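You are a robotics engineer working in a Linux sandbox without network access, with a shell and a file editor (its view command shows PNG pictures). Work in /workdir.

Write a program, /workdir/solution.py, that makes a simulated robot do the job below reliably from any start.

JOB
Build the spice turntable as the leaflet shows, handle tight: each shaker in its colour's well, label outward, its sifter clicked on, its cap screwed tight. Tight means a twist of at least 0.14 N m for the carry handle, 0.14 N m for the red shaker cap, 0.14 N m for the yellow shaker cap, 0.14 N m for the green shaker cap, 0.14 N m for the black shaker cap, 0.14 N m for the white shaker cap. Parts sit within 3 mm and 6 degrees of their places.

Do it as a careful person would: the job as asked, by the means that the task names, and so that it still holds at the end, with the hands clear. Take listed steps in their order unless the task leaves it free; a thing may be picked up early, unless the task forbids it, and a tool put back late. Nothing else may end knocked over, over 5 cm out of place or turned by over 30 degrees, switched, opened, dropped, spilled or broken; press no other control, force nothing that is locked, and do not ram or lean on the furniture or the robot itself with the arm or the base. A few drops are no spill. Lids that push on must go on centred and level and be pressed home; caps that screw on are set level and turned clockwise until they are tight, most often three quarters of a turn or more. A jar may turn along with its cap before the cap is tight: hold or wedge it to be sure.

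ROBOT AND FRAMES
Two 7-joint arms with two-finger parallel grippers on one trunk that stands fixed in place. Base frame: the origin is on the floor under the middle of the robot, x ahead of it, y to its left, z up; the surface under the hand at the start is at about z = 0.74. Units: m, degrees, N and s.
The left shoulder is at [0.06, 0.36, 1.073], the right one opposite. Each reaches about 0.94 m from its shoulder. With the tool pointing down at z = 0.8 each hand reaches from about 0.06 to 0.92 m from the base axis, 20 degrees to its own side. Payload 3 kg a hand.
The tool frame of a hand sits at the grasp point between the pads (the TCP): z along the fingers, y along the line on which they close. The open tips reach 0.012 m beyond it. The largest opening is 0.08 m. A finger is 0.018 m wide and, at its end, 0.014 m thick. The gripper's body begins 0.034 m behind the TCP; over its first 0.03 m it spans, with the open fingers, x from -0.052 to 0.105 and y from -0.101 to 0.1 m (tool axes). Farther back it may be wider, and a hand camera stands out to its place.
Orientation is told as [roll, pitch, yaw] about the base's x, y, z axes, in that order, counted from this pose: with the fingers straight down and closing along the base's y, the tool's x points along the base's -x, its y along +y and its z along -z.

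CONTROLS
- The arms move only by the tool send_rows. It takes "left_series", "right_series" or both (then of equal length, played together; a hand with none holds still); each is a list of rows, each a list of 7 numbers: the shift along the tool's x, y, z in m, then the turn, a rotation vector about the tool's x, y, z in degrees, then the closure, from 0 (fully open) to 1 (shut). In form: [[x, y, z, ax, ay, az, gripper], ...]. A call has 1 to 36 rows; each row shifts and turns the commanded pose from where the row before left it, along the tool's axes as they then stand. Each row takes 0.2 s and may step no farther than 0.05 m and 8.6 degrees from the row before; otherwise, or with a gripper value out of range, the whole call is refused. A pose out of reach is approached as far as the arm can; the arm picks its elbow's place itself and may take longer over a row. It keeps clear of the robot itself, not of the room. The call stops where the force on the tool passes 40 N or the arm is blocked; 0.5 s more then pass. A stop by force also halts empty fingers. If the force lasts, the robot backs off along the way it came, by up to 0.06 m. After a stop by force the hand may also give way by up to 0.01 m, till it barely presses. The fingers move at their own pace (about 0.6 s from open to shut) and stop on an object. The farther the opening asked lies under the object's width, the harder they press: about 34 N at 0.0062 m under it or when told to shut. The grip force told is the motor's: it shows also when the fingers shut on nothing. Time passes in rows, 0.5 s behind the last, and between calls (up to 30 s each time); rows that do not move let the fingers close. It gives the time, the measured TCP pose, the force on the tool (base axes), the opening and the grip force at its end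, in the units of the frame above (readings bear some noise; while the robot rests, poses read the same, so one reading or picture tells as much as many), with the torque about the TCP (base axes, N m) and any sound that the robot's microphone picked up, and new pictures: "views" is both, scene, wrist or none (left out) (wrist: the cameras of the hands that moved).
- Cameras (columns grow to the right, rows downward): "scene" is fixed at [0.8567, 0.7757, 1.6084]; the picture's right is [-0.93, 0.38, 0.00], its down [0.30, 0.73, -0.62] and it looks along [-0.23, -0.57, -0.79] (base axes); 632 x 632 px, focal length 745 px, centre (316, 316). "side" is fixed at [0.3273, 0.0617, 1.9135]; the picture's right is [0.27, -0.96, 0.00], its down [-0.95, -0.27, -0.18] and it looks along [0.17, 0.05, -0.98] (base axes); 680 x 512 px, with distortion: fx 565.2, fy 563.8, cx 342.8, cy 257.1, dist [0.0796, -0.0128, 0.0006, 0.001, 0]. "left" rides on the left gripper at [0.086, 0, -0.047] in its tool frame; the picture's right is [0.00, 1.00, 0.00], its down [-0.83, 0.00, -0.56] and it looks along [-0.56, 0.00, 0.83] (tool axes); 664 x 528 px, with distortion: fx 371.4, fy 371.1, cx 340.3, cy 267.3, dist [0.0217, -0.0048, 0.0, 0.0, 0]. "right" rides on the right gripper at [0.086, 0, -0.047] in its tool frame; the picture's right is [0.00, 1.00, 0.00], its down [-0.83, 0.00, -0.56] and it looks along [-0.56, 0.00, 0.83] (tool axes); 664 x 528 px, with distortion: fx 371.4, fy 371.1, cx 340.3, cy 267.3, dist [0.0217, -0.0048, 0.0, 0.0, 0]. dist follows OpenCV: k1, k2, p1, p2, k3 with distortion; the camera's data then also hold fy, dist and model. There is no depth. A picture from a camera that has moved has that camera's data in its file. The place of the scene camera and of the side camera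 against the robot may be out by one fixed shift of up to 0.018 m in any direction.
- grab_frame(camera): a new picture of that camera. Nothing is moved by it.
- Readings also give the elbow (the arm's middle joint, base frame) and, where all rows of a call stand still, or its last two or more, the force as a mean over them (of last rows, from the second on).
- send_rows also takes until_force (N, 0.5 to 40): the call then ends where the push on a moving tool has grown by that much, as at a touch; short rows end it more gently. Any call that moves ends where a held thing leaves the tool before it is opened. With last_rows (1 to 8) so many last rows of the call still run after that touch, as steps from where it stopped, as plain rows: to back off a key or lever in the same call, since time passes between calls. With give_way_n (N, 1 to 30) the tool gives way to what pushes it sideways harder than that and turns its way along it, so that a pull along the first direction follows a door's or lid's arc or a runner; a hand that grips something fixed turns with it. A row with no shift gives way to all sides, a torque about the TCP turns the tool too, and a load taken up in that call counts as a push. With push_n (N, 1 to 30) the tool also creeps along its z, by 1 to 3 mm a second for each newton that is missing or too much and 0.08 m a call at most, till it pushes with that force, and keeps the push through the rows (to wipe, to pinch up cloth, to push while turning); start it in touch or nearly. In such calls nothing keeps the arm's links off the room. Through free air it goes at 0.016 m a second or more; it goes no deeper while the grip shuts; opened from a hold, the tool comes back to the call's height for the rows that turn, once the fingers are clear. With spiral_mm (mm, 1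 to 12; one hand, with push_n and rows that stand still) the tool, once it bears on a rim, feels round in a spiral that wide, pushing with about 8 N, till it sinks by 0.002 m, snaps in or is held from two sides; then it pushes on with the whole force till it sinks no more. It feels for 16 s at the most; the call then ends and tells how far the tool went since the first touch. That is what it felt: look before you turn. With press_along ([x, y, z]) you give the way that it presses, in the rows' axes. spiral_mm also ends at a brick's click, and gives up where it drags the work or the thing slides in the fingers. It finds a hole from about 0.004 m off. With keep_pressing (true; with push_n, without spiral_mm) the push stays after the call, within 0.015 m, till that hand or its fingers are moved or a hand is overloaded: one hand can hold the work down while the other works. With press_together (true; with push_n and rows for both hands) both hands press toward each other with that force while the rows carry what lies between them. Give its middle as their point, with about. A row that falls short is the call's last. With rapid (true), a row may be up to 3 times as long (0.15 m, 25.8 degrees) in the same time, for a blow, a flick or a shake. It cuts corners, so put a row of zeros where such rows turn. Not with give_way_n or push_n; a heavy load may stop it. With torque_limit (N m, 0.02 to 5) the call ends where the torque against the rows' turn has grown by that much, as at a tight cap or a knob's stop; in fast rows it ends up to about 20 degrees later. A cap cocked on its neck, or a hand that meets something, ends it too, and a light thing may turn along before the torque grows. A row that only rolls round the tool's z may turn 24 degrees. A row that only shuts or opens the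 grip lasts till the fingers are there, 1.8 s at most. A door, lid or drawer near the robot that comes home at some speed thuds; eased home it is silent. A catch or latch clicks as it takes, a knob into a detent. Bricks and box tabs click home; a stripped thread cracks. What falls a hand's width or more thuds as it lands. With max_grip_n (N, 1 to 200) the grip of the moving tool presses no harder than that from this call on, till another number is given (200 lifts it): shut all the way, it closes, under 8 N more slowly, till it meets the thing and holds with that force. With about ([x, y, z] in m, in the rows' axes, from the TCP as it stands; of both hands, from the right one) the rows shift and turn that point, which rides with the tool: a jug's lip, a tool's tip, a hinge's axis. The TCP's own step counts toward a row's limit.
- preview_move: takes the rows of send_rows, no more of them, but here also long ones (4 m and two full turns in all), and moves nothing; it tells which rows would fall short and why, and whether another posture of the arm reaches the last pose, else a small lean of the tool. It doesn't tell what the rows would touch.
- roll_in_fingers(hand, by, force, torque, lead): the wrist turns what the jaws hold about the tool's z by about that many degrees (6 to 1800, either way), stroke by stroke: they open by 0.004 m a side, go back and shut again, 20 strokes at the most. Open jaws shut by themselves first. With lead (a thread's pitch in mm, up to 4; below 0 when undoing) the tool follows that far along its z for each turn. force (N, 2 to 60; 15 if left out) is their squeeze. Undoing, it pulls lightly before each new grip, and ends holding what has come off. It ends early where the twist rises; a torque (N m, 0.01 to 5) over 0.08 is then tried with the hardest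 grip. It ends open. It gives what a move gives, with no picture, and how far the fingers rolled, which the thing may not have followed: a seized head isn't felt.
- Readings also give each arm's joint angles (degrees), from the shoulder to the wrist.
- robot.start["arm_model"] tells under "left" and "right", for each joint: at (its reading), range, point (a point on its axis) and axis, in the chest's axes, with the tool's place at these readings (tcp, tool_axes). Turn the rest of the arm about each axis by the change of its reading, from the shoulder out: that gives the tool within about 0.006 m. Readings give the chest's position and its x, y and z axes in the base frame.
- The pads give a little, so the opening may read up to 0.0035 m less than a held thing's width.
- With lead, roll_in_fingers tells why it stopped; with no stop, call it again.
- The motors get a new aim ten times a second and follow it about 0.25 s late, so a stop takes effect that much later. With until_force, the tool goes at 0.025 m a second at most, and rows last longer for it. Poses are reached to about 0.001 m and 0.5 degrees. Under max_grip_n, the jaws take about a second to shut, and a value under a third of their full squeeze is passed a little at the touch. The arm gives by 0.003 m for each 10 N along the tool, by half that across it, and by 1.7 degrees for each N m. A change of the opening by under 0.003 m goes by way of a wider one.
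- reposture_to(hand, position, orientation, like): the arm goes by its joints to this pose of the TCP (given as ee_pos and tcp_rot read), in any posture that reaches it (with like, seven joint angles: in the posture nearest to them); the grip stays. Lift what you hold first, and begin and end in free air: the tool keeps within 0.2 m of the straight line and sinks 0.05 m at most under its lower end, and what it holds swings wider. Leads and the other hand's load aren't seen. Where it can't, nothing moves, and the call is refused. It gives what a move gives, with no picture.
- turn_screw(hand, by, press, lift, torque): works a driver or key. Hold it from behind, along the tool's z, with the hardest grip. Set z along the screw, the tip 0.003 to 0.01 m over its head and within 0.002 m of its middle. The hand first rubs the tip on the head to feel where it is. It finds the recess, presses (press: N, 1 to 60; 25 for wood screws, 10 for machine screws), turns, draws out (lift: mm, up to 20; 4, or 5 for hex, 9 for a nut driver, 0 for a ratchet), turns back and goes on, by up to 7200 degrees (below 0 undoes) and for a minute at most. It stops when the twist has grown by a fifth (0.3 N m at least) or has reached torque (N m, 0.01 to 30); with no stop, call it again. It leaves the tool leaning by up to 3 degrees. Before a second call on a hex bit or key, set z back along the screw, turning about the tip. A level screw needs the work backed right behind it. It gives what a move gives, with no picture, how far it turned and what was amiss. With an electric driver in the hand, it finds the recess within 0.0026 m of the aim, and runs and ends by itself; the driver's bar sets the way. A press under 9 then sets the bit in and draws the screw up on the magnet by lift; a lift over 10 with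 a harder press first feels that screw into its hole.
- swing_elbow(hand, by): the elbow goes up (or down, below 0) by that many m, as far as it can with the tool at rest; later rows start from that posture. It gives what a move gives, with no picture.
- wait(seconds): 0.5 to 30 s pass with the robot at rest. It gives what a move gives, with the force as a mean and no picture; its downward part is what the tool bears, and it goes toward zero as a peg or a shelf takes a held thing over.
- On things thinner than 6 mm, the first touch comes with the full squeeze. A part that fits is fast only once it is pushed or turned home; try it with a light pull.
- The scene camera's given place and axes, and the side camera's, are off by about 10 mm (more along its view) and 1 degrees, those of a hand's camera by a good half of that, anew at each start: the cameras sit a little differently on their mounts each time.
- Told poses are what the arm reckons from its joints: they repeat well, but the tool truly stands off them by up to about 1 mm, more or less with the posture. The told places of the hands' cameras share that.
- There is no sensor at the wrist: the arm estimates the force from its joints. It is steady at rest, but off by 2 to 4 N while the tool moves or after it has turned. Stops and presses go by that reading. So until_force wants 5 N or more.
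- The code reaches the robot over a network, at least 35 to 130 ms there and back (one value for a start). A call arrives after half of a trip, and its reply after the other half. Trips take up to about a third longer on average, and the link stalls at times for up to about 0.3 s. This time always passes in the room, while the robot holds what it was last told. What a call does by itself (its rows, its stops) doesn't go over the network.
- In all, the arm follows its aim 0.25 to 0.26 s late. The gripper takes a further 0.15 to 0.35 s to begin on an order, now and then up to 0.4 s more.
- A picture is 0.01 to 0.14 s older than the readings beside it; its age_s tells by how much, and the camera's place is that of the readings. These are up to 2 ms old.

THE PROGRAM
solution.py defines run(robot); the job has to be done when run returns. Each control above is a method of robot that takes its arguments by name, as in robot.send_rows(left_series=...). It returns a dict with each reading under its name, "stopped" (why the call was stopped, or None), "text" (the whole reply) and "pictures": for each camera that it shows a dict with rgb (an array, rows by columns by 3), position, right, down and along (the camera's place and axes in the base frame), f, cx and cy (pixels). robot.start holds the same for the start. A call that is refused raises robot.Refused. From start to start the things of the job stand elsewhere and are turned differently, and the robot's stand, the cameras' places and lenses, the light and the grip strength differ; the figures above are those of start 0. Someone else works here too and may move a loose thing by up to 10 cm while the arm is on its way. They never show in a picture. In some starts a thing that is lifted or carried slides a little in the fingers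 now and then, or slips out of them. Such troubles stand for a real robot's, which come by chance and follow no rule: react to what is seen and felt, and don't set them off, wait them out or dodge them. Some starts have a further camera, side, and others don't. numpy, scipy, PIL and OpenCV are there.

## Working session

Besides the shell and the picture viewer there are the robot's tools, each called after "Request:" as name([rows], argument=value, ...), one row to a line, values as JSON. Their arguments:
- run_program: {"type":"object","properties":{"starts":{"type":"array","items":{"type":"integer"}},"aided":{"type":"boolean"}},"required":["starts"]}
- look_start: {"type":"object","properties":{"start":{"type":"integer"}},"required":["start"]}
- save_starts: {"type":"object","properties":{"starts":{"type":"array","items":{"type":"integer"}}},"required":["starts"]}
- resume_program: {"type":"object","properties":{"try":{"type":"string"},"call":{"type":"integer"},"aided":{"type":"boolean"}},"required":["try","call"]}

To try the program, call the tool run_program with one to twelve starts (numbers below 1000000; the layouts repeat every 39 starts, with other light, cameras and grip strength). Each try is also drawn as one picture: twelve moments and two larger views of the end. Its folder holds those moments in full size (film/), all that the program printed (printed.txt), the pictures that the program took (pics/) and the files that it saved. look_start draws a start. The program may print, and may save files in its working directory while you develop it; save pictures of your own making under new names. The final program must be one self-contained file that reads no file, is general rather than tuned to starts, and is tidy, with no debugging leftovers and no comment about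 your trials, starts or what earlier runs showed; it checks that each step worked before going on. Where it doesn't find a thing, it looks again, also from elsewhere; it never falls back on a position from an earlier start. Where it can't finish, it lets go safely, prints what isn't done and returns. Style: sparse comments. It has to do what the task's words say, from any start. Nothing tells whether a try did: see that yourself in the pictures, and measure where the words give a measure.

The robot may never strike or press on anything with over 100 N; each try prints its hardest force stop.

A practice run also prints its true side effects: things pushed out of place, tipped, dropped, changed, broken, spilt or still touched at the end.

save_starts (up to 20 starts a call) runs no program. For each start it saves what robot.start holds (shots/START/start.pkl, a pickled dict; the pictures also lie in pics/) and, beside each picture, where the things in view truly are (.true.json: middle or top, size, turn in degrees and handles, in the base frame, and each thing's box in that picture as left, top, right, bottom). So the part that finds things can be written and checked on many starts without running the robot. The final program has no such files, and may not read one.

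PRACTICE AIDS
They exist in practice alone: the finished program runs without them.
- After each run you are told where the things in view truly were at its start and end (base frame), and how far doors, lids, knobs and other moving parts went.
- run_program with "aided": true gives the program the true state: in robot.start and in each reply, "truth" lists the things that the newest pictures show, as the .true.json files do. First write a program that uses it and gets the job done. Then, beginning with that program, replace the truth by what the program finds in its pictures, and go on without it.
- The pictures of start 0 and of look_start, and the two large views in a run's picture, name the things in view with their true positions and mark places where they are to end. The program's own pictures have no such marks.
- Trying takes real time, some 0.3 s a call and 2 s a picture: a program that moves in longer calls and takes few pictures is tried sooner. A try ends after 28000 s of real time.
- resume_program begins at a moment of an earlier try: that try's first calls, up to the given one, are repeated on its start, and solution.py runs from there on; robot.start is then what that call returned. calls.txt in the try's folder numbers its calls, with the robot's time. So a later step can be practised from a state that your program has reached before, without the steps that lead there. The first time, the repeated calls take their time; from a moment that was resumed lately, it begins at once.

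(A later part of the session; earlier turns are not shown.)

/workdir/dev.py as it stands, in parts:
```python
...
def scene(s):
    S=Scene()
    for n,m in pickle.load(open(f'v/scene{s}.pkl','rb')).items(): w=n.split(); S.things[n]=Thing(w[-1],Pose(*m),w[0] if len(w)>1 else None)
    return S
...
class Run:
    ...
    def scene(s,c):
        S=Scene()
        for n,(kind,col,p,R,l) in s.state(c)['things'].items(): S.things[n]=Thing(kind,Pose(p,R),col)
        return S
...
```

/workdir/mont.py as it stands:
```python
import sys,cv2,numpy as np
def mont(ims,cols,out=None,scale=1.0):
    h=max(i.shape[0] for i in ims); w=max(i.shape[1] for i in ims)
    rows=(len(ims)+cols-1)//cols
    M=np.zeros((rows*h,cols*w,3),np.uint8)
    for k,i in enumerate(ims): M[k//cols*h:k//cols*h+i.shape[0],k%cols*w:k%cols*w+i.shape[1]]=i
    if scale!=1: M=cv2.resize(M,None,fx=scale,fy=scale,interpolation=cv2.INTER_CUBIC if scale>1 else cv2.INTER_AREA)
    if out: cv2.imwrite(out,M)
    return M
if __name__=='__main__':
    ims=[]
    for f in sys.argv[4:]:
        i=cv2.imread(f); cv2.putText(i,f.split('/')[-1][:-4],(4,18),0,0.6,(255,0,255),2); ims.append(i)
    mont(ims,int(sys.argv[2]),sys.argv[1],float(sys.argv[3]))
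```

Request:
run_program(starts=[29,30,31,32,33,34,35,36,37,38])

```text
start 29: the program ran to its end; ended at 1121 s after 968 calls; force stops 0; side effects: none; picture: runs/057_start29/film.png
truly, at the start (base frame, m): turntable foot middle [0.691, 0.171, 0.784], turned -90.0 degrees; bearing ring middle [0.677, 0.37, 0.756], turned -112.0 degrees; turntable deck middle [0.643, 0.529, 0.766], turned 2.0 degrees; chili shaker middle [0.437, -0.143, 0.781], turned 129.0 degrees; mustard shaker middle [0.576, 0.379, 0.793], turned 11.0 degrees; dill shaker middle [0.468, -0.071, 0.781], turned 178.0 degrees; pepper shaker middle [0.456, 0.321, 0.781], turned 162.0 degrees; garlic shaker middle [0.592, -0.258, 0.781], turned -91.0 degrees; red sifter middle [0.728, -0.087, 0.756], turned -58.0 degrees; red shaker cap middle [0.472, 0.075, 0.756], turned 144.0 degrees; yellow sifter middle [0.494, -0.218, 0.751], turned -133.0 degrees; yellow shaker cap middle [0.601, -0.132, 0.762], turned -113.0 degrees; green sifter middle [0.382, 0.083, 0.744], turned 33.0 degrees; green shaker cap middle [0.756, 0.302, 0.762], turned -121.0 degrees; black sifter middle [0.577, 0.102, 0.756], turned -107.0 degrees; black shaker cap middle [0.818, -0.104, 0.75], turned -113.0 degrees
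truly, at the end (base frame, m): turntable foot middle [0.691, 0.172, 0.784], turned -90.0 degrees; bearing ring middle [0.692, 0.172, 0.774], turned -115.0 degrees; turntable deck middle [0.691, 0.173, 0.793], turned -47.0 degrees; chili shaker middle [0.646, 0.131, 0.827], turned -49.0 degrees; mustard shaker middle [0.717, 0.117, 0.827], turned 23.0 degrees; dill shaker middle [0.753, 0.18, 0.827], turned 95.0 degrees; pepper shaker middle [0.704, 0.234, 0.827], turned 166.0 degrees; garlic shaker middle [0.637, 0.203, 0.827], turned -121.0 degrees; red sifter middle [0.646, 0.131, 0.867], turned -2.0 degrees; red shaker cap middle [0.646, 0.131, 0.864], turned 9.0 degrees; yellow sifter middle [0.717, 0.117, 0.867], turned -72.0 degrees; yellow shaker cap middle [0.717, 0.117, 0.864], turned -152.0 degrees; green sifter middle [0.753, 0.18, 0.867], turned 58.0 degrees; green shaker cap middle [0.753, 0.18, 0.864], turned 145.0 degrees; black sifter middle [0.704, 0.234, 0.867], turned -113.0 degrees; black shaker cap middle [0.704, 0.234, 0.864], turned 61.0 degrees
The turntable is built.
sim 1120.9 real 2635 cpu 102 calls 968

start 30: the program ran to its end; ended at 1387 s after 1082 calls; force stops 0; side effects: none; picture: runs/057_start30/film.png
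truly, at the start (base frame, m): turntable foot middle [0.675, 0.154, 0.784], turned -2.0 degrees; bearing ring middle [0.791, 0.282, 0.756], turned 14.0 degrees; turntable deck middle [0.736, 0.447, 0.766], turned -91.0 degrees; chili shaker middle [0.646, 0.009, 0.793], turned 83.0 degrees; mustard shaker middle [0.463, 0.247, 0.761], turned -165.0 degrees; dill shaker middle [0.584, 0.349, 0.793], turned -15.0 degrees; pepper shaker middle [0.507, 0.119, 0.781], turned 41.0 degrees; garlic shaker middle [0.578, -0.102, 0.793], turned -174.0 degrees; red sifter middle [0.808, 0.023, 0.756], turned 23.0 degrees; red shaker cap middle [0.509, -0.122, 0.75], turned 13.0 degrees; yellow sifter middle [0.78, -0.091, 0.756], turned 177.0 degrees; yellow shaker cap middle [0.533, -0.205, 0.757], turned 65.0 degrees; green sifter middle [0.826, -0.274, 0.744], turned -96.0 degrees; green shaker cap middle [0.846, -0.171, 0.758], turned -94.0 degrees; black sifter middle [0.603, -0.269, 0.744], turned -117.0 degrees; black shaker cap middle [0.74, -0.259, 0.75], turned -34.0 degrees
truly, at the end (base frame, m): turntable foot middle [0.672, 0.155, 0.784], turned -4.0 degrees; bearing ring middle [0.672, 0.155, 0.774], turned 10.0 degrees; turntable deck middle [0.672, 0.156, 0.793], turned -139.0 degrees; chili shaker middle [0.631, 0.203, 0.827], turned -141.0 degrees; mustard shaker middle [0.615, 0.132, 0.827], turned -68.0 degrees; dill shaker middle [0.677, 0.094, 0.827], turned 3.0 degrees; pepper shaker middle [0.732, 0.142, 0.827], turned 75.0 degrees; garlic shaker middle [0.704, 0.209, 0.827], turned 147.0 degrees; red sifter middle [0.631, 0.203, 0.867], turned 122.0 degrees; red shaker cap middle [0.631, 0.203, 0.864], turned 37.0 degrees; yellow sifter middle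 [0.615, 0.132, 0.867], turned -158.0 degrees; yellow shaker cap middle [0.615, 0.132, 0.864], turned 40.0 degrees; green sifter middle [0.677, 0.094, 0.867], turned -57.0 degrees; green shaker cap middle [0.677, 0.094, 0.864], turned 153.0 degrees; black sifter middle [0.732, 0.142, 0.867], turned -94.0 degrees; black shaker cap middle [0.732, 0.142, 0.864], turned -70.0 degrees
The turntable is built.
sim 1387.0 real 2927 cpu 115 calls 1082

start 31: the program ran to its end; ended at 1233 s after 975 calls; force stops 0; side effects: none; picture: runs/057_start31/film.png
truly, at the start (base frame, m): turntable foot middle [0.69, 0.22, 0.784], turned -90.0 degrees; bearing ring middle [0.653, 0.339, 0.756], turned -174.0 degrees; turntable deck middle [0.678, 0.596, 0.766], turned 105.0 degrees; chili shaker middle [0.665, 0.093, 0.793], turned 138.0 degrees; mustard shaker middle [0.451, 0.375, 0.781], turned 89.0 degrees; dill shaker middle [0.436, -0.073, 0.781], turned 106.0 degrees; pepper shaker middle [0.549, 0.321, 0.793], turned 104.0 degrees; garlic shaker middle [0.643, -0.015, 0.793], turned 128.0 degrees; red sifter middle [0.485, 0.208, 0.754], turned -92.0 degrees; red shaker cap middle [0.825, -0.142, 0.75], turned 70.0 degrees; yellow sifter middle [0.856, -0.072, 0.744], turned 50.0 degrees; yellow shaker cap middle [0.455, 0.033, 0.75], turned -163.0 degrees; green sifter middle [0.615, -0.257, 0.744], turned 143.0 degrees; green shaker cap middle [0.59, 0.062, 0.762], turned 30.0 degrees; black sifter middle [0.526, -0.165, 0.754], turned 79.0 degrees; black shaker cap middle [0.559, 0.137, 0.762], turned 32.0 degrees
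truly, at the end (base frame, m): turntable foot middle [0.688, 0.221, 0.784], turned -91.0 degrees; bearing ring middle [0.689, 0.222, 0.774], turned 173.0 degrees; turntable deck middle [0.688, 0.222, 0.793], turned 59.0 degrees; chili shaker middle [0.742, 0.19, 0.827], turned 57.0 degrees; mustard shaker middle [0.736, 0.263, 0.827], turned 129.0 degrees; dill shaker middle [0.665, 0.279, 0.827], turned -159.0 degrees; pepper shaker middle [0.627, 0.217, 0.827], turned -87.0 degrees; garlic shaker middle [0.674, 0.162, 0.827], turned -15.0 degrees; red shaker cap middle [0.742, 0.19, 0.864], turned 88.0 degrees; yellow sifter middle [0.736, 0.263, 0.867], turned -43.0 degrees; yellow shaker cap middle [0.736, 0.263, 0.864], turned 113.0 degrees; green sifter middle [0.665, 0.279, 0.867], turned 168.0 degrees; green shaker cap middle [0.665, 0.279, 0.864], turned -33.0 degrees; black sifter middle [0.627, 0.217, 0.867], turned 74.0 degrees; black shaker cap middle [0.627, 0.217, 0.864], turned -148.0 degrees; white sifter middle [0.674, 0.162, 0.867], turned -142.0 degrees
The turntable is built.
sim 1233.3 real 2676 cpu 141 calls 975

start 32: the program ran to its end; ended at 1439 s after 1217 calls; force stops 0; side effects: none; picture: runs/057_start32/film.png
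truly, at the start (base frame, m): turntable foot middle [0.74, 0.22, 0.784], turned -90.0 degrees; bearing ring middle [0.79, 0.355, 0.756], turned -90.0 degrees; turntable deck middle [0.735, 0.498, 0.766], turned -90.0 degrees; chili shaker middle [0.459, 0.083, 0.761], turned -171.0 degrees; mustard shaker middle [0.8, 0.07, 0.793], turned 93.0 degrees; dill shaker middle [0.637, 0.072, 0.793], turned 93.0 degrees; pepper shaker middle [0.596, 0.415, 0.793], turned 136.0 degrees; garlic shaker middle [0.507, 0.186, 0.781], turned -107.0 degrees; red sifter middle [0.695, 0.069, 0.756], turned -175.0 degrees; red shaker cap middle [0.696, -0.192, 0.75], turned 128.0 degrees; yellow sifter middle [0.51, 0.339, 0.744], turned 40.0 degrees; yellow shaker cap middle [0.724, -0.078, 0.762], turned 55.0 degrees; green sifter middle [0.844, -0.057, 0.754], turned -53.0 degrees; green shaker cap middle [0.512, -0.048, 0.75], turned -99.0 degrees; black sifter middle [0.437, 0.136, 0.744], turned 74.0 degrees; black shaker cap middle [0.652, -0.04, 0.762], turned 4.0 degrees
truly, at the end (base frame, m): turntable foot middle [0.739, 0.222, 0.784], turned -91.0 degrees; bearing ring middle [0.739, 0.222, 0.774], turned -80.0 degrees; turntable deck middle [0.739, 0.222, 0.793], turned -129.0 degrees; chili shaker middle [0.69, 0.261, 0.827], turned -130.0 degrees; mustard shaker middle [0.687, 0.188, 0.827], turned -59.0 degrees; dill shaker middle [0.755, 0.163, 0.827], turned 13.0 degrees; pepper shaker middle [0.801, 0.22, 0.827], turned 86.0 degrees; garlic shaker middle [0.761, 0.281, 0.827], turned 158.0 degrees; red sifter middle [0.69, 0.261, 0.867], turned 145.0 degrees; red shaker cap middle [0.69, 0.261, 0.864], turned 88.0 degrees; yellow sifter middle [0.687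, 0.188, 0.867], turned -31.0 degrees; yellow shaker cap middle [0.687, 0.188, 0.864], turned 12.0 degrees; green shaker cap middle [0.755, 0.163, 0.864], turned 140.0 degrees; black sifter middle [0.801, 0.22, 0.867], turned 79.0 degrees; black shaker cap middle [0.801, 0.22, 0.864], turned -36.0 degrees; white sifter middle [0.761, 0.281, 0.867], turned -60.0 degrees
The turntable is built.
sim 1438.7 real 3359 cpu 175 calls 1217

start 33: the program ran to its end; ended at 1403 s after 1164 calls; force stops 0; side effects: none; picture: runs/057_start33/film.png
truly, at the start (base frame, m): turntable foot middle [0.79, 0.12, 0.784], turned -90.0 degrees; bearing ring middle [0.784, 0.238, 0.756], turned 176.0 degrees; turntable deck middle [0.761, 0.492, 0.766], turned 15.0 degrees; chili shaker middle [0.556, 0.195, 0.781], turned -11.0 degrees; mustard shaker middle [0.631, 0.192, 0.793], turned -124.0 degrees; dill shaker middle [0.786, -0.157, 0.793], turned -72.0 degrees; pepper shaker middle [0.705, 0.301, 0.793], turned 61.0 degrees; garlic shaker middle [0.864, -0.015, 0.793], turned -45.0 degrees; red sifter middle [0.577, -0.158, 0.751], turned 11.0 degrees; red shaker cap middle [0.68, -0.273, 0.757], turned -88.0 degrees; yellow sifter middle [0.618, -0.045, 0.756], turned -136.0 degrees; yellow shaker cap middle [0.611, -0.305, 0.75], turned -18.0 degrees; green sifter middle [0.781, -0.094, 0.756], turned -103.0 degrees; green shaker cap middle [0.921, -0.217, 0.75], turned 171.0 degrees; black sifter middle [0.768, -0.226, 0.756], turned -111.0 degrees; black shaker cap middle [0.881, -0.138, 0.762], turned -90.0 degrees
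truly, at the end (base frame, m): turntable foot middle [0.79, 0.12, 0.784], turned -90.0 degrees; bearing ring middle [0.79, 0.12, 0.774], turned -34.0 degrees; turntable deck middle [0.789, 0.12, 0.793], turned 149.0 degrees; chili shaker middle [0.821, 0.174, 0.827], turned 147.0 degrees; mustard shaker middle [0.748, 0.167, 0.827], turned -141.0 degrees; dill shaker middle [0.732, 0.096, 0.827], turned -69.0 degrees; pepper shaker middle [0.794, 0.058, 0.827], turned 5.0 degrees; garlic shaker middle [0.85, 0.106, 0.827], turned 76.0 degrees; red sifter middle [0.821, 0.174, 0.867], turned 117.0 degrees; red shaker cap middle [0.821, 0.174, 0.864], turned -82.0 degrees; yellow sifter middle [0.748, 0.167, 0.867], turned -135.0 degrees; yellow shaker cap middle [0.748, 0.167, 0.864], turned 3.0 degrees; green sifter middle [0.732, 0.096, 0.867], turned -87.0 degrees; green shaker cap middle [0.732, 0.096, 0.864], turned 30.0 degrees; black sifter middle [0.794, 0.058, 0.867], turned 59.0 degrees; black shaker cap middle [0.794, 0.058, 0.864], turned -92.0 degrees
The turntable is built.
sim 1403.2 real 2951 cpu 106 calls 1164

start 34: the program ran to its end; ended at 636 s after 596 calls; force stops 0; side effects: none; picture: runs/057_start34/film.png
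truly, at the start (base frame, m): turntable foot middle [0.69, 0.12, 0.784], turned -90.0 degrees; bearing ring middle [0.673, 0.26, 0.756], turned -93.0 degrees; turntable deck middle [0.698, 0.489, 0.766], turned -19.0 degrees; chili shaker middle [0.55, 0.32, 0.793], turned -103.0 degrees; mustard shaker middle [0.456, 0.003, 0.781], turned -157.0 degrees; dill shaker middle [0.706, -0.183, 0.793], turned -74.0 degrees; pepper shaker middle [0.744, 0.267, 0.793], turned -13.0 degrees; garlic shaker middle [0.729, -0.289, 0.781], turned 29.0 degrees; red sifter middle [0.506, -0.312, 0.744], turned -172.0 degrees; red shaker cap middle [0.47, -0.204, 0.756], turned -59.0 degrees; yellow sifter middle [0.515, -0.089, 0.756], turned -11.0 degrees; yellow shaker cap middle [0.606, -0.293, 0.75], turned 167.0 degrees; green sifter middle [0.9, -0.221, 0.744], turned 175.0 degrees; green shaker cap middle [0.717, -0.072, 0.762], turned 129.0 degrees; black sifter middle [0.896, -0.154, 0.744], turned 140.0 degrees; black shaker cap middle [0.616, -0.001, 0.762], turned -168.0 degrees
truly, at the end (base frame, m): turntable foot middle [0.69, 0.12, 0.784], turned -90.0 degrees; turntable deck middle [0.691, 0.12, 0.793], turned -30.0 degrees; chili shaker middle [0.66, 0.067, 0.827], turned -30.0 degrees; mustard shaker middle [0.732, 0.074, 0.827], turned 42.0 degrees; dill shaker middle [0.748, 0.145, 0.827], turned 114.0 degrees; pepper shaker middle [0.685, 0.182, 0.827], turned -174.0 degrees; garlic shaker middle [0.631, 0.133, 0.827], turned -102.0 degrees; red sifter middle [0.506, -0.312, 0.744], turned -172.0 degrees; red shaker cap middle [0.47, -0.204, 0.756], turned -59.0 degrees; yellow sifter middle [0.515, -0.089, 0.756], turned -11.0 degrees; yellow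 shaker cap middle [0.606, -0.293, 0.75], turned 167.0 degrees; green sifter middle [0.451, 0.021, 0.744], turned 130.0 degrees; green shaker cap middle [0.717, -0.072, 0.762], turned 129.0 degrees; black sifter middle [0.896, -0.154, 0.744], turned 140.0 degrees; black shaker cap middle [0.616, -0.001, 0.762], turned -168.0 degrees; white sifter middle [0.631, 0.133, 0.867], turned 0.0 degrees
Stopped: the black sifter cannot be taken hold of
Not fitted: red sifter, yellow sifter, green sifter, black sifter, red cap, yellow cap, green cap, black cap, white cap, handle
sim 635.9 real 1321 cpu 103 calls 596

start 35: the program ran to its end; ended at 2959 s after 2429 calls; force stops 0; side effects: none; picture: runs/057_start35/film.png
truly, at the start (base frame, m): turntable foot middle [0.69, 0.17, 0.784], turned -90.0 degrees; bearing ring middle [0.771, 0.489, 0.756], turned 83.0 degrees; turntable deck middle [0.553, 0.43, 0.766], turned -84.0 degrees; chili shaker middle [0.423, -0.168, 0.761], turned -1.0 degrees; mustard shaker middle [0.44, -0.104, 0.781], turned -177.0 degrees; dill shaker middle [0.418, 0.196, 0.761], turned -83.0 degrees; pepper shaker middle [0.709, 0.329, 0.793], turned -154.0 degrees; garlic shaker middle [0.577, -0.069, 0.793], turned 165.0 degrees; red sifter middle [0.463, -0.249, 0.744], turned 162.0 degrees; red shaker cap middle [0.829, -0.103, 0.75], turned 82.0 degrees; yellow sifter middle [0.642, -0.01, 0.756], turned 96.0 degrees; yellow shaker cap middle [0.603, -0.147, 0.762], turned -15.0 degrees; green sifter middle [0.496, -0.102, 0.756], turned 71.0 degrees; green shaker cap middle [0.744, -0.103, 0.762], turned 168.0 degrees; black sifter middle [0.576, 0.033, 0.756], turned 78.0 degrees; black shaker cap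 middle [0.656, -0.249, 0.75], turned -169.0 degrees
truly, at the end (base frame, m): turntable foot middle [0.69, 0.17, 0.784], turned -90.0 degrees; bearing ring middle [0.69, 0.17, 0.774], turned 68.0 degrees; turntable deck middle [0.691, 0.17, 0.793], turned -90.0 degrees; chili shaker middle [0.629, 0.169, 0.827], turned -91.0 degrees; mustard shaker middle [0.672, 0.11, 0.827], turned -18.0 degrees; dill shaker middle [0.741, 0.132, 0.827], turned 54.0 degrees; pepper shaker middle [0.741, 0.206, 0.827], turned 127.0 degrees; garlic shaker middle [0.672, 0.228, 0.827], turned -162.0 degrees; red sifter middle [0.629, 0.169, 0.867], turned -137.0 degrees; red shaker cap middle [0.829, -0.103, 0.75], turned 82.0 degrees; yellow sifter middle [0.642, -0.01, 0.756], turned 96.0 degrees; yellow shaker cap middle [0.603, -0.147, 0.762], turned -15.0 degrees; green sifter middle [0.496, -0.102, 0.756], turned 71.0 degrees; green shaker cap middle [0.744, -0.103, 0.762], turned 168.0 degrees; black sifter middle [0.576, 0.033, 0.756], turned 78.0 degrees; black shaker cap middle [0.656, -0.249, 0.75], turned -169.0 degrees
Stopped: the white sifter is not to be seen
Not fitted: yellow sifter, green sifter, black sifter, white sifter, red cap, yellow cap, green cap, black cap, white cap, handle
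sim 2959.0 real 5292 cpu 1705 calls 2429

start 36: the program ran to its end; ended at 1169 s after 950 calls; force stops 0; side effects: none; picture: runs/057_start36/film.png
truly, at the start (base frame, m): turntable foot middle [0.713, 0.217, 0.784], turned 3.0 degrees; bearing ring middle [0.526, 0.359, 0.756], turned 150.0 degrees; turntable deck middle [0.661, 0.516, 0.766], turned -6.0 degrees; chili shaker middle [0.534, -0.122, 0.793], turned 10.0 degrees; mustard shaker middle [0.453, 0.004, 0.781], turned -57.0 degrees; dill shaker middle [0.445, 0.132, 0.781], turned 152.0 degrees; pepper shaker middle [0.465, 0.25, 0.781], turned 173.0 degrees; garlic shaker middle [0.589, -0.219, 0.781], turned 134.0 degrees; red sifter middle [0.507, -0.21, 0.744], turned -107.0 degrees; red shaker cap middle [0.597, 0.036, 0.762], turned -90.0 degrees; yellow sifter middle [0.607, -0.036, 0.756], turned 146.0 degrees; yellow shaker cap middle [0.682, -0.2, 0.75], turned -150.0 degrees; green sifter middle [0.589, 0.164, 0.756], turned -91.0 degrees; green shaker cap middle [0.813, -0.071, 0.75], turned 146.0 degrees; black sifter middle [0.763, 0.015, 0.756], turned -63.0 degrees; black shaker cap middle [0.658, 0.048, 0.762], turned 0.0 degrees
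truly, at the end (base frame, m): turntable foot middle [0.713, 0.218, 0.784], turned 1.0 degrees; bearing ring middle [0.713, 0.218, 0.774], turned -169.0 degrees; turntable deck middle [0.713, 0.218, 0.793], turned -37.0 degrees; chili shaker middle [0.675, 0.169, 0.827], turned -39.0 degrees; mustard shaker middle [0.748, 0.167, 0.827], turned 33.0 degrees; dill shaker middle [0.772, 0.236, 0.827], turned 105.0 degrees; pepper shaker middle [0.714, 0.281, 0.827], turned 177.0 degrees; garlic shaker middle [0.654, 0.239, 0.827], turned -111.0 degrees; red sifter middle [0.675, 0.169, 0.867], turned -95.0 degrees; red shaker cap middle [0.675, 0.169, 0.864], turned -154.0 degrees; yellow sifter middle [0.748, 0.167, 0.867], turned 135.0 degrees; yellow shaker cap middle [0.748, 0.167, 0.864], turned -175.0 degrees; green sifter middle [0.772, 0.236, 0.867], turned -131.0 degrees; green shaker cap middle [0.772, 0.236, 0.864], turned -172.0 degrees; black sifter middle [0.714, 0.281, 0.867], turned -118.0 degrees; black shaker cap middle [0.714, 0.281, 0.864], turned 11.0 degrees
The turntable is built.
sim 1169.5 real 2698 cpu 190 calls 950

start 37: the program ran to its end; ended at 484 s after 477 calls; force stops 0; side effects: none; picture: runs/057_start37/film.png
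truly, at the start (base frame, m): turntable foot middle [0.69, 0.12, 0.784], turned -90.0 degrees; bearing ring middle [0.74, 0.255, 0.756], turned -90.0 degrees; turntable deck middle [0.602, 0.443, 0.766], turned 130.0 degrees; chili shaker middle [0.865, -0.172, 0.761], turned 67.0 degrees; mustard shaker middle [0.658, 0.255, 0.793], turned -153.0 degrees; dill shaker middle [0.656, -0.3, 0.781], turned -87.0 degrees; pepper shaker middle [0.436, 0.123, 0.781], turned -80.0 degrees; garlic shaker middle [0.54, -0.339, 0.768], turned 2.0 degrees; red sifter middle [0.381, -0.193, 0.744], turned 36.0 degrees; red shaker cap middle [0.739, -0.255, 0.762], turned 94.0 degrees; yellow sifter middle [0.41, 0.047, 0.744], turned 15.0 degrees; yellow shaker cap middle [0.511, 0.023, 0.762], turned 67.0 degrees; green sifter middle [0.842, -0.22, 0.744], turned -107.0 degrees; green shaker cap middle [0.689, -0.14, 0.762], turned 87.0 degrees; black sifter middle [0.44, -0.207, 0.744], turned -3.0 degrees; black shaker cap middle [0.731, -0.198, 0.762], turned 177.0 degrees
truly, at the end (base frame, m): turntable foot middle [0.69, 0.12, 0.784], turned -90.0 degrees; bearing ring middle [0.691, 0.12, 0.774], turned -90.0 degrees; turntable deck middle [0.691, 0.12, 0.793], turned 136.0 degrees; chili shaker middle [0.865, -0.172, 0.761], turned 67.0 degrees; mustard shaker middle [0.658, 0.255, 0.793], turned -153.0 degrees; dill shaker middle [0.63, 0.11, 0.827], turned -81.0 degrees; pepper shaker middle [0.436, 0.123, 0.781], turned -80.0 degrees; garlic shaker middle [0.54, -0.339, 0.768], turned 2.0 degrees; red sifter middle [0.381, -0.193, 0.744], turned 36.0 degrees; red shaker cap middle [0.531, -0.099, 0.762], turned 108.0 degrees; yellow sifter middle [0.41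, 0.047, 0.744], turned 15.0 degrees; yellow shaker cap middle [0.511, 0.023, 0.762], turned 67.0 degrees; green sifter middle [0.43, -0.079, 0.744], turned -77.0 degrees; green shaker cap middle [0.689, -0.14, 0.762], turned 87.0 degrees; black sifter middle [0.44, -0.207, 0.744], turned -3.0 degrees; black shaker cap middle [0.451, 0.26, 0.75], turned -109.0 degrees
Stopped: the red shaker cannot be taken hold of
Not fitted: red shaker, yellow shaker, black shaker, white shaker, red sifter, yellow sifter, green sifter, black sifter, white sifter, red cap, yellow cap, green cap, black cap, white cap, handle
sim 483.8 real 1132 cpu 114 calls 477

start 38: the program ran to its end; ended at 1463 s after 1174 calls; force stops 0; side effects: none; picture: runs/057_start38/film.png
truly, at the start (base frame, m): turntable foot middle [0.69, 0.12, 0.784], turned -90.0 degrees; bearing ring middle [0.729, 0.254, 0.756], turned -78.0 degrees; turntable deck middle [0.685, 0.398, 0.766], turned -90.0 degrees; chili shaker middle [0.412, 0.137, 0.761], turned 106.0 degrees; mustard shaker middle [0.542, 0.348, 0.793], turned 91.0 degrees; dill shaker middle [0.66, -0.212, 0.793], turned -9.0 degrees; pepper shaker middle [0.458, 0.016, 0.781], turned -66.0 degrees; garlic shaker middle [0.42, -0.205, 0.761], turned 77.0 degrees; red sifter middle [0.574, -0.144, 0.756], turned -165.0 degrees; red shaker cap middle [0.804, -0.235, 0.757], turned -172.0 degrees; yellow sifter middle [0.855, -0.154, 0.744], turned 39.0 degrees; yellow shaker cap middle [0.621, -0.016, 0.762], turned 50.0 degrees; green sifter middle [0.604, -0.266, 0.753], turned -88.0 degrees; green shaker cap middle [0.508, -0.118, 0.762], turned 23.0 degrees; black sifter middle [0.516, -0.327, 0.744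], turned -157.0 degrees; black shaker cap middle [0.437, -0.142, 0.75], turned -63.0 degrees
truly, at the end (base frame, m): turntable foot middle [0.621, 0.123, 0.784], turned -95.0 degrees; bearing ring middle [0.621, 0.123, 0.774], turned -89.0 degrees; turntable deck middle [0.621, 0.124, 0.793], turned -135.0 degrees; chili shaker middle [0.577, 0.167, 0.827], turned -137.0 degrees; mustard shaker middle [0.566, 0.096, 0.827], turned -65.0 degrees; dill shaker middle [0.63, 0.062, 0.827], turned 7.0 degrees; pepper shaker middle [0.682, 0.114, 0.827], turned 79.0 degrees; garlic shaker middle [0.649, 0.179, 0.827], turned 151.0 degrees; red sifter middle [0.577, 0.167, 0.867], turned 178.0 degrees; red shaker cap middle [0.577, 0.167, 0.864], turned -165.0 degrees; yellow sifter middle [0.566, 0.096, 0.867], turned 97.0 degrees; yellow shaker cap middle [0.566, 0.096, 0.864], turned -150.0 degrees; green sifter middle [0.63, 0.062, 0.867], turned -76.0 degrees; green shaker cap middle [0.63, 0.062, 0.864], turned -7.0 degrees; black sifter middle [0.682, 0.114, 0.867], turned -130.0 degrees; black shaker cap middle [0.682, 0.114, 0.864], turned -56.0 degrees
The turntable is built.
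sim 1463.3 real 2935 cpu 179 calls 1174
```

```bash
cd /workdir; for d in runs/057_*; do echo == $d; grep -E "TROUBLE|HEARD|CLICK" $d/log.txt | cut -c1-140 | head -8; done; for s in 34 37; do echo; grep -E "found (board|leaflet)" runs/057_start$s/log.txt;  grep -v "confirm\|press\|hold \|shut\|landed" runs/057_start$s/log.txt | awk '/TROUBLE/{n++} n<2' | tail -22 | cut -c1-200; done; grep -E "look into|found white|review" runs/057_start35/log.txt | head -20
```

```text
== runs/057_start29
== runs/057_start30
280 325 TROUBLE the black shaker slipped
281 326 TROUBLE the black shaker slipped
== runs/057_start31
383 432 TROUBLE the green sifter was not where it should be
582 660 TROUBLE the fingers did not get hold of the red sifter
603 686 TROUBLE the red sifter was not where it should be
== runs/057_start32
161 198 TROUBLE the yellow shaker slipped
602 644 TROUBLE the green sifter was not where it should be
== runs/057_start33
== runs/057_start34
259 284 TROUBLE the green shaker was not where it should be
458 508 TROUBLE the black sifter cannot be taken hold of
470 520 TROUBLE the black sifter cannot be taken hold of
482 530 TROUBLE the black sifter cannot be taken hold of
494 541 TROUBLE the black sifter cannot be taken hold of
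506 552 TROUBLE the black sifter cannot be taken hold of
518 563 TROUBLE the black sifter cannot be taken hold of
532 577 TROUBLE the black sifter cannot be taken hold of
== runs/057_start35
218 250 TROUBLE the red shaker lies the other way round
449 498 TROUBLE the white sifter slipped
453 502 TROUBLE the white sifter slipped
841 1007 TROUBLE the white sifter is not to be seen
1012 1216 TROUBLE the white sifter is not to be seen
1179 1420 TROUBLE the white sifter is not to be seen
1348 1625 TROUBLE the white sifter is not to be seen
1531 1846 TROUBLE the white sifter is not to be seen
== runs/057_start36
== runs/057_start37
164 175 TROUBLE the deck was not where it should be
341 373 TROUBLE the red shaker cannot be taken hold of
353 383 TROUBLE the red shaker cannot be taken hold of
365 393 TROUBLE the red shaker cannot be taken hold of
377 403 TROUBLE the red shaker cannot be taken hold of
389 412 TROUBLE the red shaker cannot be taken hold of
401 421 TROUBLE the red shaker cannot be taken hold of
413 430 TROUBLE the red shaker cannot be taken hold of
== runs/057_start38
96 79 TROUBLE the foot was moved while it was measured
924 1073 TROUBLE the deck is not where it was

108 117 found board [0.64  0.121 0.746] tilt 0 match 0.67
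108 117 found leaflet [0.882 0.121 0.875] tilt 60 match 0.88
482 530 refound black sifter [ 0.897 -0.154  0.745] tilt 0 match 0.78
494 541 review ['black sifter']
494 541 refound black sifter [ 0.897 -0.154  0.745] tilt 0 match 0.80
506 552 review ['black sifter']
506 552 refound black sifter [ 0.897 -0.154  0.744] tilt 0 match 0.79
518 563 review ['black sifter']
518 563 refound black sifter [ 0.897 -0.154  0.745] tilt 0 match 0.82
524 569   untwist right [ 56.  56. -52.  75.  38.  62.  31.]
526 572    now [ 30.  34. -11.  78.  -2.  62.  48.]
532 577 review ['black sifter']
532 577 refound black sifter [ 0.897 -0.154  0.744] tilt 0 match 0.81
544 588 review ['black sifter']
544 588 refound black sifter [ 0.897 -0.154  0.744] tilt 0 match 0.79
556 598 review ['black sifter']
556 598 refound black sifter [ 0.897 -0.154  0.744] tilt 0 match 0.77
568 609 review ['black sifter']
568 609 refound black sifter [ 0.897 -0.154  0.745] tilt 0 match 0.78
580 620 review ['black sifter']
580 620 refound black sifter [ 0.897 -0.154  0.744] tilt 0 match 0.77
592 631 review ['black sifter']
592 631 refound black sifter [ 0.897 -0.154  0.745] tilt 0 match 0.76
596 636 END

108 119 found board [0.64  0.121 0.746] tilt 0 match 0.59
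108 119 found leaflet [0.886 0.136 0.874] tilt 60 match 0.92
353 383 refound red shaker [ 0.866 -0.173  0.762] tilt 91 match 0.64
365 393 review ['red shaker']
365 393 refound red shaker [ 0.866 -0.173  0.762] tilt 91 match 0.64
377 403 review ['red shaker']
377 403 refound red shaker [ 0.866 -0.173  0.762] tilt 91 match 0.65
389 412 review ['red shaker']
389 412 refound red shaker [ 0.866 -0.173  0.762] tilt 91 match 0.65
401 421 review ['red shaker']
401 421 refound red shaker [ 0.867 -0.173  0.761] tilt 91 match 0.64
413 430 review ['red shaker']
413 430 refound red shaker [ 0.866 -0.173  0.761] tilt 91 match 0.64
425 439 review ['red shaker']
425 439 refound red shaker [ 0.866 -0.173  0.761] tilt 91 match 0.65
437 450 review ['red shaker']
437 450 refound red shaker [ 0.866 -0.173  0.761] tilt 91 match 0.64
449 460 review ['red shaker']
449 460 refound red shaker [ 0.866 -0.173  0.761] tilt 91 match 0.63
461 469 review ['red shaker']
461 469 refound red shaker [ 0.866 -0.173  0.761] tilt 91 match 0.64
473 478 review ['red shaker']
473 478 refound red shaker [ 0.865 -0.172  0.762] tilt 90 match 0.62
477 484 END
94 76 found white cap [ 0.738 -0.033  0.762] tilt 0 match 0.83
94 76 found white sifter [0.422 0.095 0.744] tilt 0 match 0.80
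94 76 found white shaker [ 0.577 -0.069  0.793] tilt 0 match 0.50
210 243    preview left hand would fall short: row 10 (row 10: the arm would meet the other arm; short by 0.073 m and 0.0 degrees; no clear posture reaches the last pose
211 243    preview left hand would fall short: row 9, 10 (row 9: the arm would meet the other arm; short by 0.005 m and 5.0 degrees; no clear posture reaches the last po
467 512 review ['white sifter']
467 512 look into sifter [0.206 0.281 0.754] tilt 44 match 0.34
467 512 look into sifter [0.207 0.173 0.755] tilt 43 match 0.27
473 541 look into sifter [0.392 0.    0.744] tilt 0 match 0.21
545 616 review ['white sifter']
545 616 look into sifter [ 0.817 -0.122  0.811] tilt 22 match 0.23
559 657 look into sifter [0.772 0.533 0.756] tilt 0 match 0.16
573 674 look into sifter [ 0.506 -0.193  0.756] tilt 0 match 0.13
645 740 review ['white sifter']
645 740 look into sifter [ 0.774 -0.194  0.756] tilt 0 match 0.16
659 782 look into sifter [ 0.508 -0.193  0.756] tilt 0 match 0.14
671 797 look into sifter [0.772 0.531 0.756] tilt 0 match 0.14
743 864 review ['white sifter']
743 864 look into sifter [ 0.507 -0.193  0.756] tilt 0 match 0.11
813 947 review ['white sifter']
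```

```bash
cd /workdir && ls runs/057_start35/film | head -20; python3 - <<'E'
import cv2,glob,numpy as np
ims=[cv2.imread(sorted(glob.glob(f'/workdir/runs/057_start{s}/pics/*scene.png'))[0]) for s in (34,35,37)]
cv2.imwrite('/workdir/v/o.png',np.hstack([cv2.resize(i[60:400,100:480],None,fx=1.7,fy=1.7,interpolation=cv2.INTER_CUBIC) for i in ims]))
E
```

```text
00_0s.png
01_49s.png
02_128s.png
03_254s.png
04_398s.png
05_646s.png
06_901s.png
07_1175s.png
08_1451s.png
09_1983s.png
10_2437s.png
11_2959s.png
```

View /workdir/v/o.png

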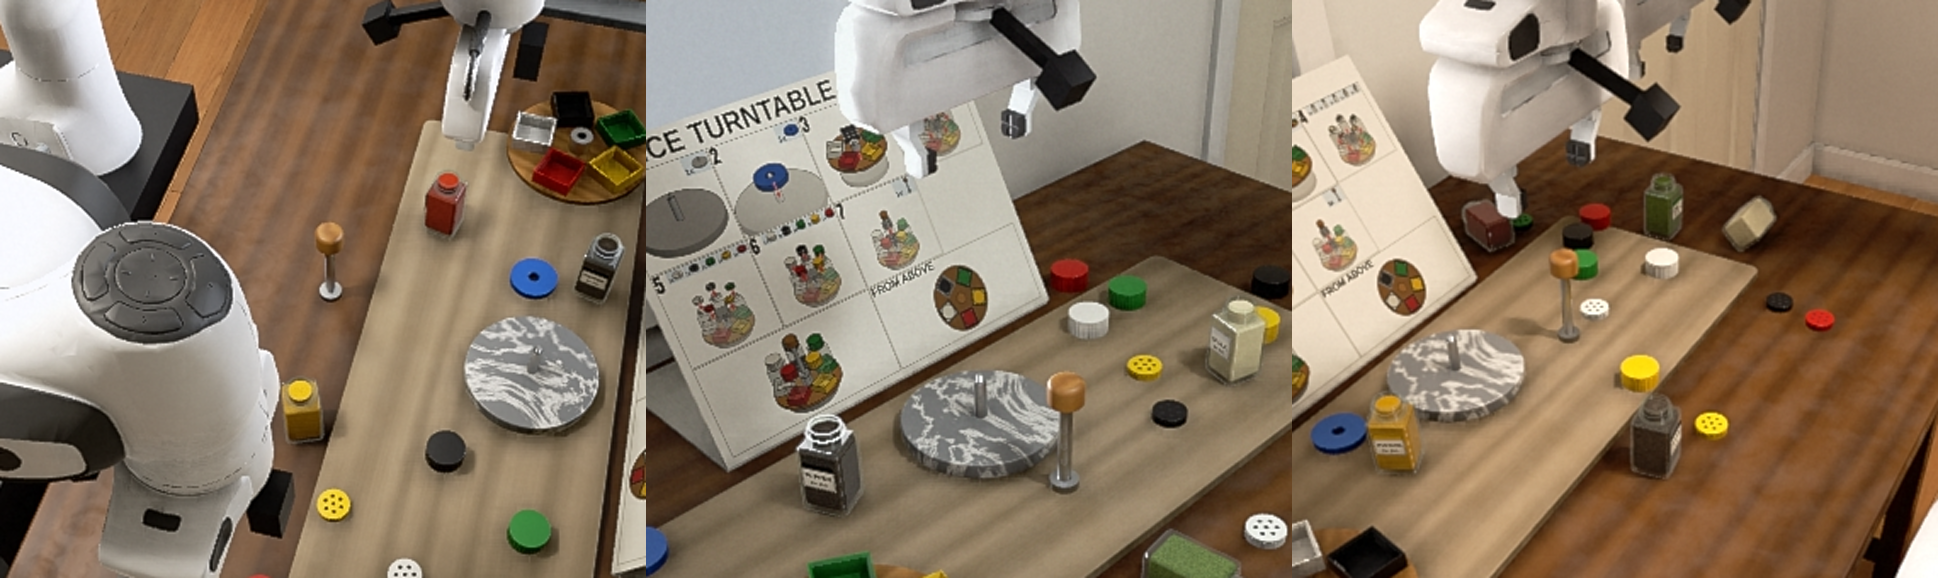

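```bash
cd /workdir && awk '$1>=425 && $1<=467' runs/057_start35/log.txt | cut -c1-190; echo; for s in 34 37; do grep -v "confirm\|press\|hold \|shut\|landed" runs/057_start$s/log.txt | awk '/cannot be taken/{exit} {print}' | tail -14 | cut -c1-200; echo; done; python3 - <<'E'
from dev import *
R=Run('057_start35'); cs=[c for c in sorted(R.v) if 440<c<470]; print(cs)
cv2.imwrite('v/p.png',np.vstack([np.hstack([cv2.imread(R.files[c]) for c in cs[-4:][i:i+2]]) for i in (0,2)]))
E
```

```text
427 476   hold red sifter [0.0 0.1 0.2] [-0.2 -0.0 -0.1] [ 0.  0. -0.] 0.86 0.81 true-seen None 
427 476   base deck [0.6 -0.2 -0.0] 0.0 0.65 2
427 476   true deck [0.692 0.169 0.793] tilt 0 match 0.83
427 476   base red shaker [0.3 -0.4 -0.0] -0.6 0.56 2
427 476   true red shaker [0.63  0.169 0.827] tilt 0 match 0.60
428 478   above [-0.5 0.4 10.4]
430 481    press 2.4 [-3.2  0.8  3.4] True
431 482   down 0.3 [-0.3 0.2 0.3]
433 483   let go [-1.1 -0.1 9.3] 0.93 None 
435 484   follow [-0.2 -0.0 -0.1] red sifter [0.63  0.169 0.866] tilt 0 match 0.92
435 484 checkpoint
436 484 pick white sifter left tool [0.422 0.095 0.753] swivel 6 lean [-0.  0.  0.] open 0.05
439 486   confirm white sifter [0.4 0.4 -0.0] 0.97 1
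442 488   confirm white sifter [-0.1 0.1 0.0] 0.97 1
442 488   confirm white sifter [0.1 -0.1 -0.0] 0.96 2
442 488   seen False white sifter [0.422 0.095 0.744] tilt 0 match 0.96
445 494   shut 0.0333 [-0.9 -1.2 -0.2]
449 498    stop left stopped in row 12 (left hand): the held thing left the tool; the commanded pose is now the measured one [0.2 -0.1 -0.4] [-0.  -0.3 -0.1] [ 2.  -3.5  2.3]
449 498 TROUBLE the white sifter slipped
450 498   hold white sifter [-0.0 0.1 -0.1] [-1.7 -0.7 -3.4] [ 0.   5.6 -0. ] 0.94 0.29 true-seen None SLID
451 498 set down white sifter [0.37  0.11  0.754] swivel -6 lean [0. 0. 0.]
453 502 TROUBLE the white sifter slipped
467 512 review ['white sifter']
467 512 look into sifter [0.206 0.281 0.754] tilt 44 match 0.34
467 512 look into sifter [0.207 0.173 0.755] tilt 43 match 0.27

526 572    now [ 30.  34. -11.  78.  -2.  62.  48.]
532 577 review ['black sifter']
532 577 refound black sifter [ 0.897 -0.154  0.744] tilt 0 match 0.81
544 588 review ['black sifter']
544 588 refound black sifter [ 0.897 -0.154  0.744] tilt 0 match 0.79
556 598 review ['black sifter']
556 598 refound black sifter [ 0.897 -0.154  0.744] tilt 0 match 0.77
568 609 review ['black sifter']
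568 609 refound black sifter [ 0.897 -0.154  0.745] tilt 0 match 0.78
580 620 review ['black sifter']
580 620 refound black sifter [ 0.897 -0.154  0.744] tilt 0 match 0.77
592 631 review ['black sifter']
592 631 refound black sifter [ 0.897 -0.154  0.745] tilt 0 match 0.76
596 636 END

401 421 refound red shaker [ 0.867 -0.173  0.761] tilt 91 match 0.64
413 430 review ['red shaker']
413 430 refound red shaker [ 0.866 -0.173  0.761] tilt 91 match 0.64
425 439 review ['red shaker']
425 439 refound red shaker [ 0.866 -0.173  0.761] tilt 91 match 0.65
437 450 review ['red shaker']
437 450 refound red shaker [ 0.866 -0.173  0.761] tilt 91 match 0.64
449 460 review ['red shaker']
449 460 refound red shaker [ 0.866 -0.173  0.761] tilt 91 match 0.63
461 469 review ['red shaker']
461 469 refound red shaker [ 0.866 -0.173  0.761] tilt 91 match 0.64
473 478 review ['red shaker']
473 478 refound red shaker [ 0.865 -0.172  0.762] tilt 90 match 0.62
477 484 END

[442, 446, 450, 458, 461, 464, 467]
```

View /workdir/v/p.png

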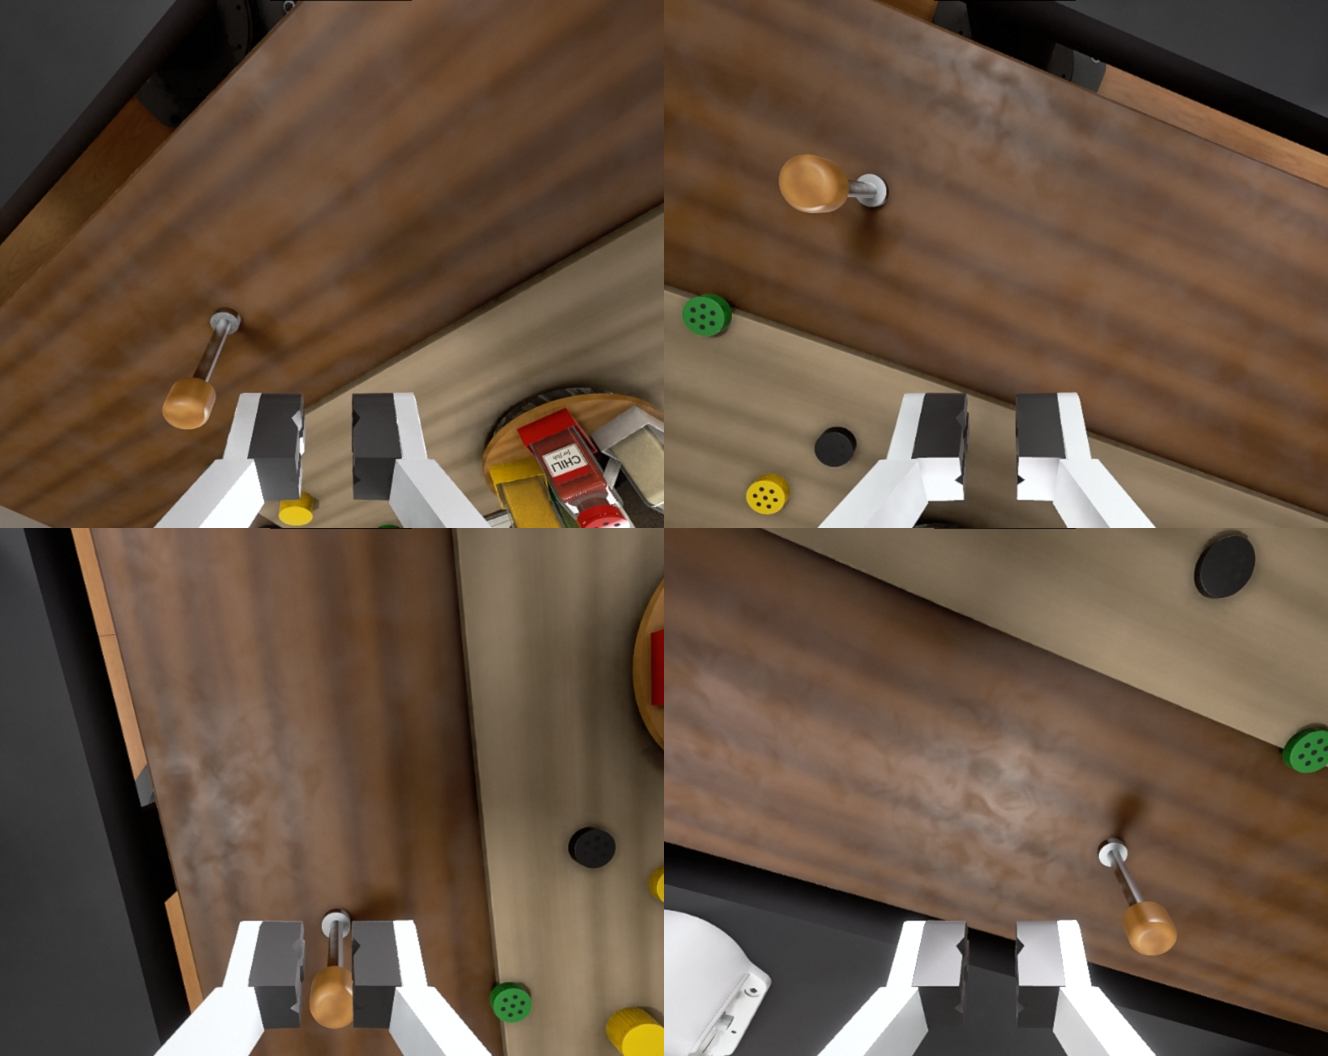

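```bash
cd /workdir && for s in 34:380:458 37:230:341; do IFS=: read a b c <<< $s; awk -v b=$b -v c=$c '$1>=b && $1<=c' runs/057_start$a/log.txt | grep -v "confirm\|press\|hold \|shut\|landed" | tail -14 | cut -c1-200; echo; done; sed -n '446,456p' runs/057_start35/calls.txt | cut -c1-260; python3 - <<'E'
from dev import *
R=Run('057_start35')
for c in (446,450,458): print(c,R.v[c]['tool'][0],R.v[c]['width'])
cv2.imwrite('v/q.png',np.hstack([cv2.imread(R.files[c]) for c in (446,450)]+[cv2.resize(cv2.imread('runs/057_start35/film/11_2959s.png'),(700,528))]))
E
```

```text
410 456   true deck [0.691 0.121 0.793] tilt 0 match 0.80
410 456   base white shaker [0.2 -0.1 -0.0] 1.5 0.5 2
410 456   true white shaker [0.631 0.134 0.827] tilt 0 match 0.59
411 457   above [-0.5 -0.4 10.1]
416 463   down 0.5 [0.4 -0.5 0.6]
418 464   let go [0.4 0.6 8.9] 0.87 None 
420 466   follow [-0.0 -0.3 0.7] white sifter [0.631 0.134 0.867] tilt 0 match 0.93
420 466 checkpoint
424 471 pick green sifter right tool [ 0.896 -0.221  0.756] swivel 125 lean [ -0. -25.   0.] open 0.05
430 477   seen False green sifter [ 0.9   -0.221  0.745] tilt 0 match 0.92
437 483 set down green sifter [0.448 0.023 0.756] swivel 45 lean [-18. -18.   0.]
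445 497   let go [-1.2 0.1 11.0] 0.9 None 
458 508 review ['black sifter']
458 508 refound black sifter [ 0.897 -0.154  0.745] tilt 0 match 0.80

259 284 pick green sifter right tool [ 0.841 -0.22   0.754] swivel 4 lean [ 4. -3.  0.] open 0.05
265 290   seen False green sifter [ 0.842 -0.219  0.745] tilt 0 match 0.92
272 296 set down green sifter [ 0.43  -0.08   0.754] swivel 8 lean [ 5. -0.  0.]
280 310   let go [-1.0 0.2 9.4] 0.79 None 
283 311 pick black cap right tool [ 0.731 -0.198  0.768] swivel 17 lean [-0. -0.  0.] open 0.058
289 317   seen False black cap [ 0.731 -0.197  0.762] tilt 0 match 0.80
296 323 set down black cap [0.451 0.261 0.755] swivel 47 lean [-0.  0.  0.]
304 337   let go [-0.4 0.2 4.8] 0.82 None 
307 338 pick red cap right tool [ 0.739 -0.255  0.768] swivel 7 lean [-0.  0.  0.] open 0.058
313 345   seen False red cap [ 0.739 -0.254  0.763] tilt 0 match 0.89
320 351 set down red cap [ 0.53  -0.1    0.766] swivel 1 lean [ 0. -0.  0.]
328 363   let go [0.0 -0.4 4.9] 0.88 None 
341 373 review ['red shaker']
341 373 refound red shaker [ 0.865 -0.172  0.762] tilt 90 match 0.60

446 493.7 s grab_frame
447 494.9 s send_rows
448 495.1 s preview_move
449 498.5 s send_rows
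450 498.6 s grab_frame
451 499.1 s preview_move
452 499.2 s preview_move
453 502.0 s send_rows
454 503.4 s send_rows
455 504.6 s send_rows
456 504.7 s preview_move
446 [0.4224 0.0956 0.7536] 0.0333
450 [0.7151 0.2036 0.9419] 0.0142
458 [0.3084 0.1596 0.9734] 0.012
```

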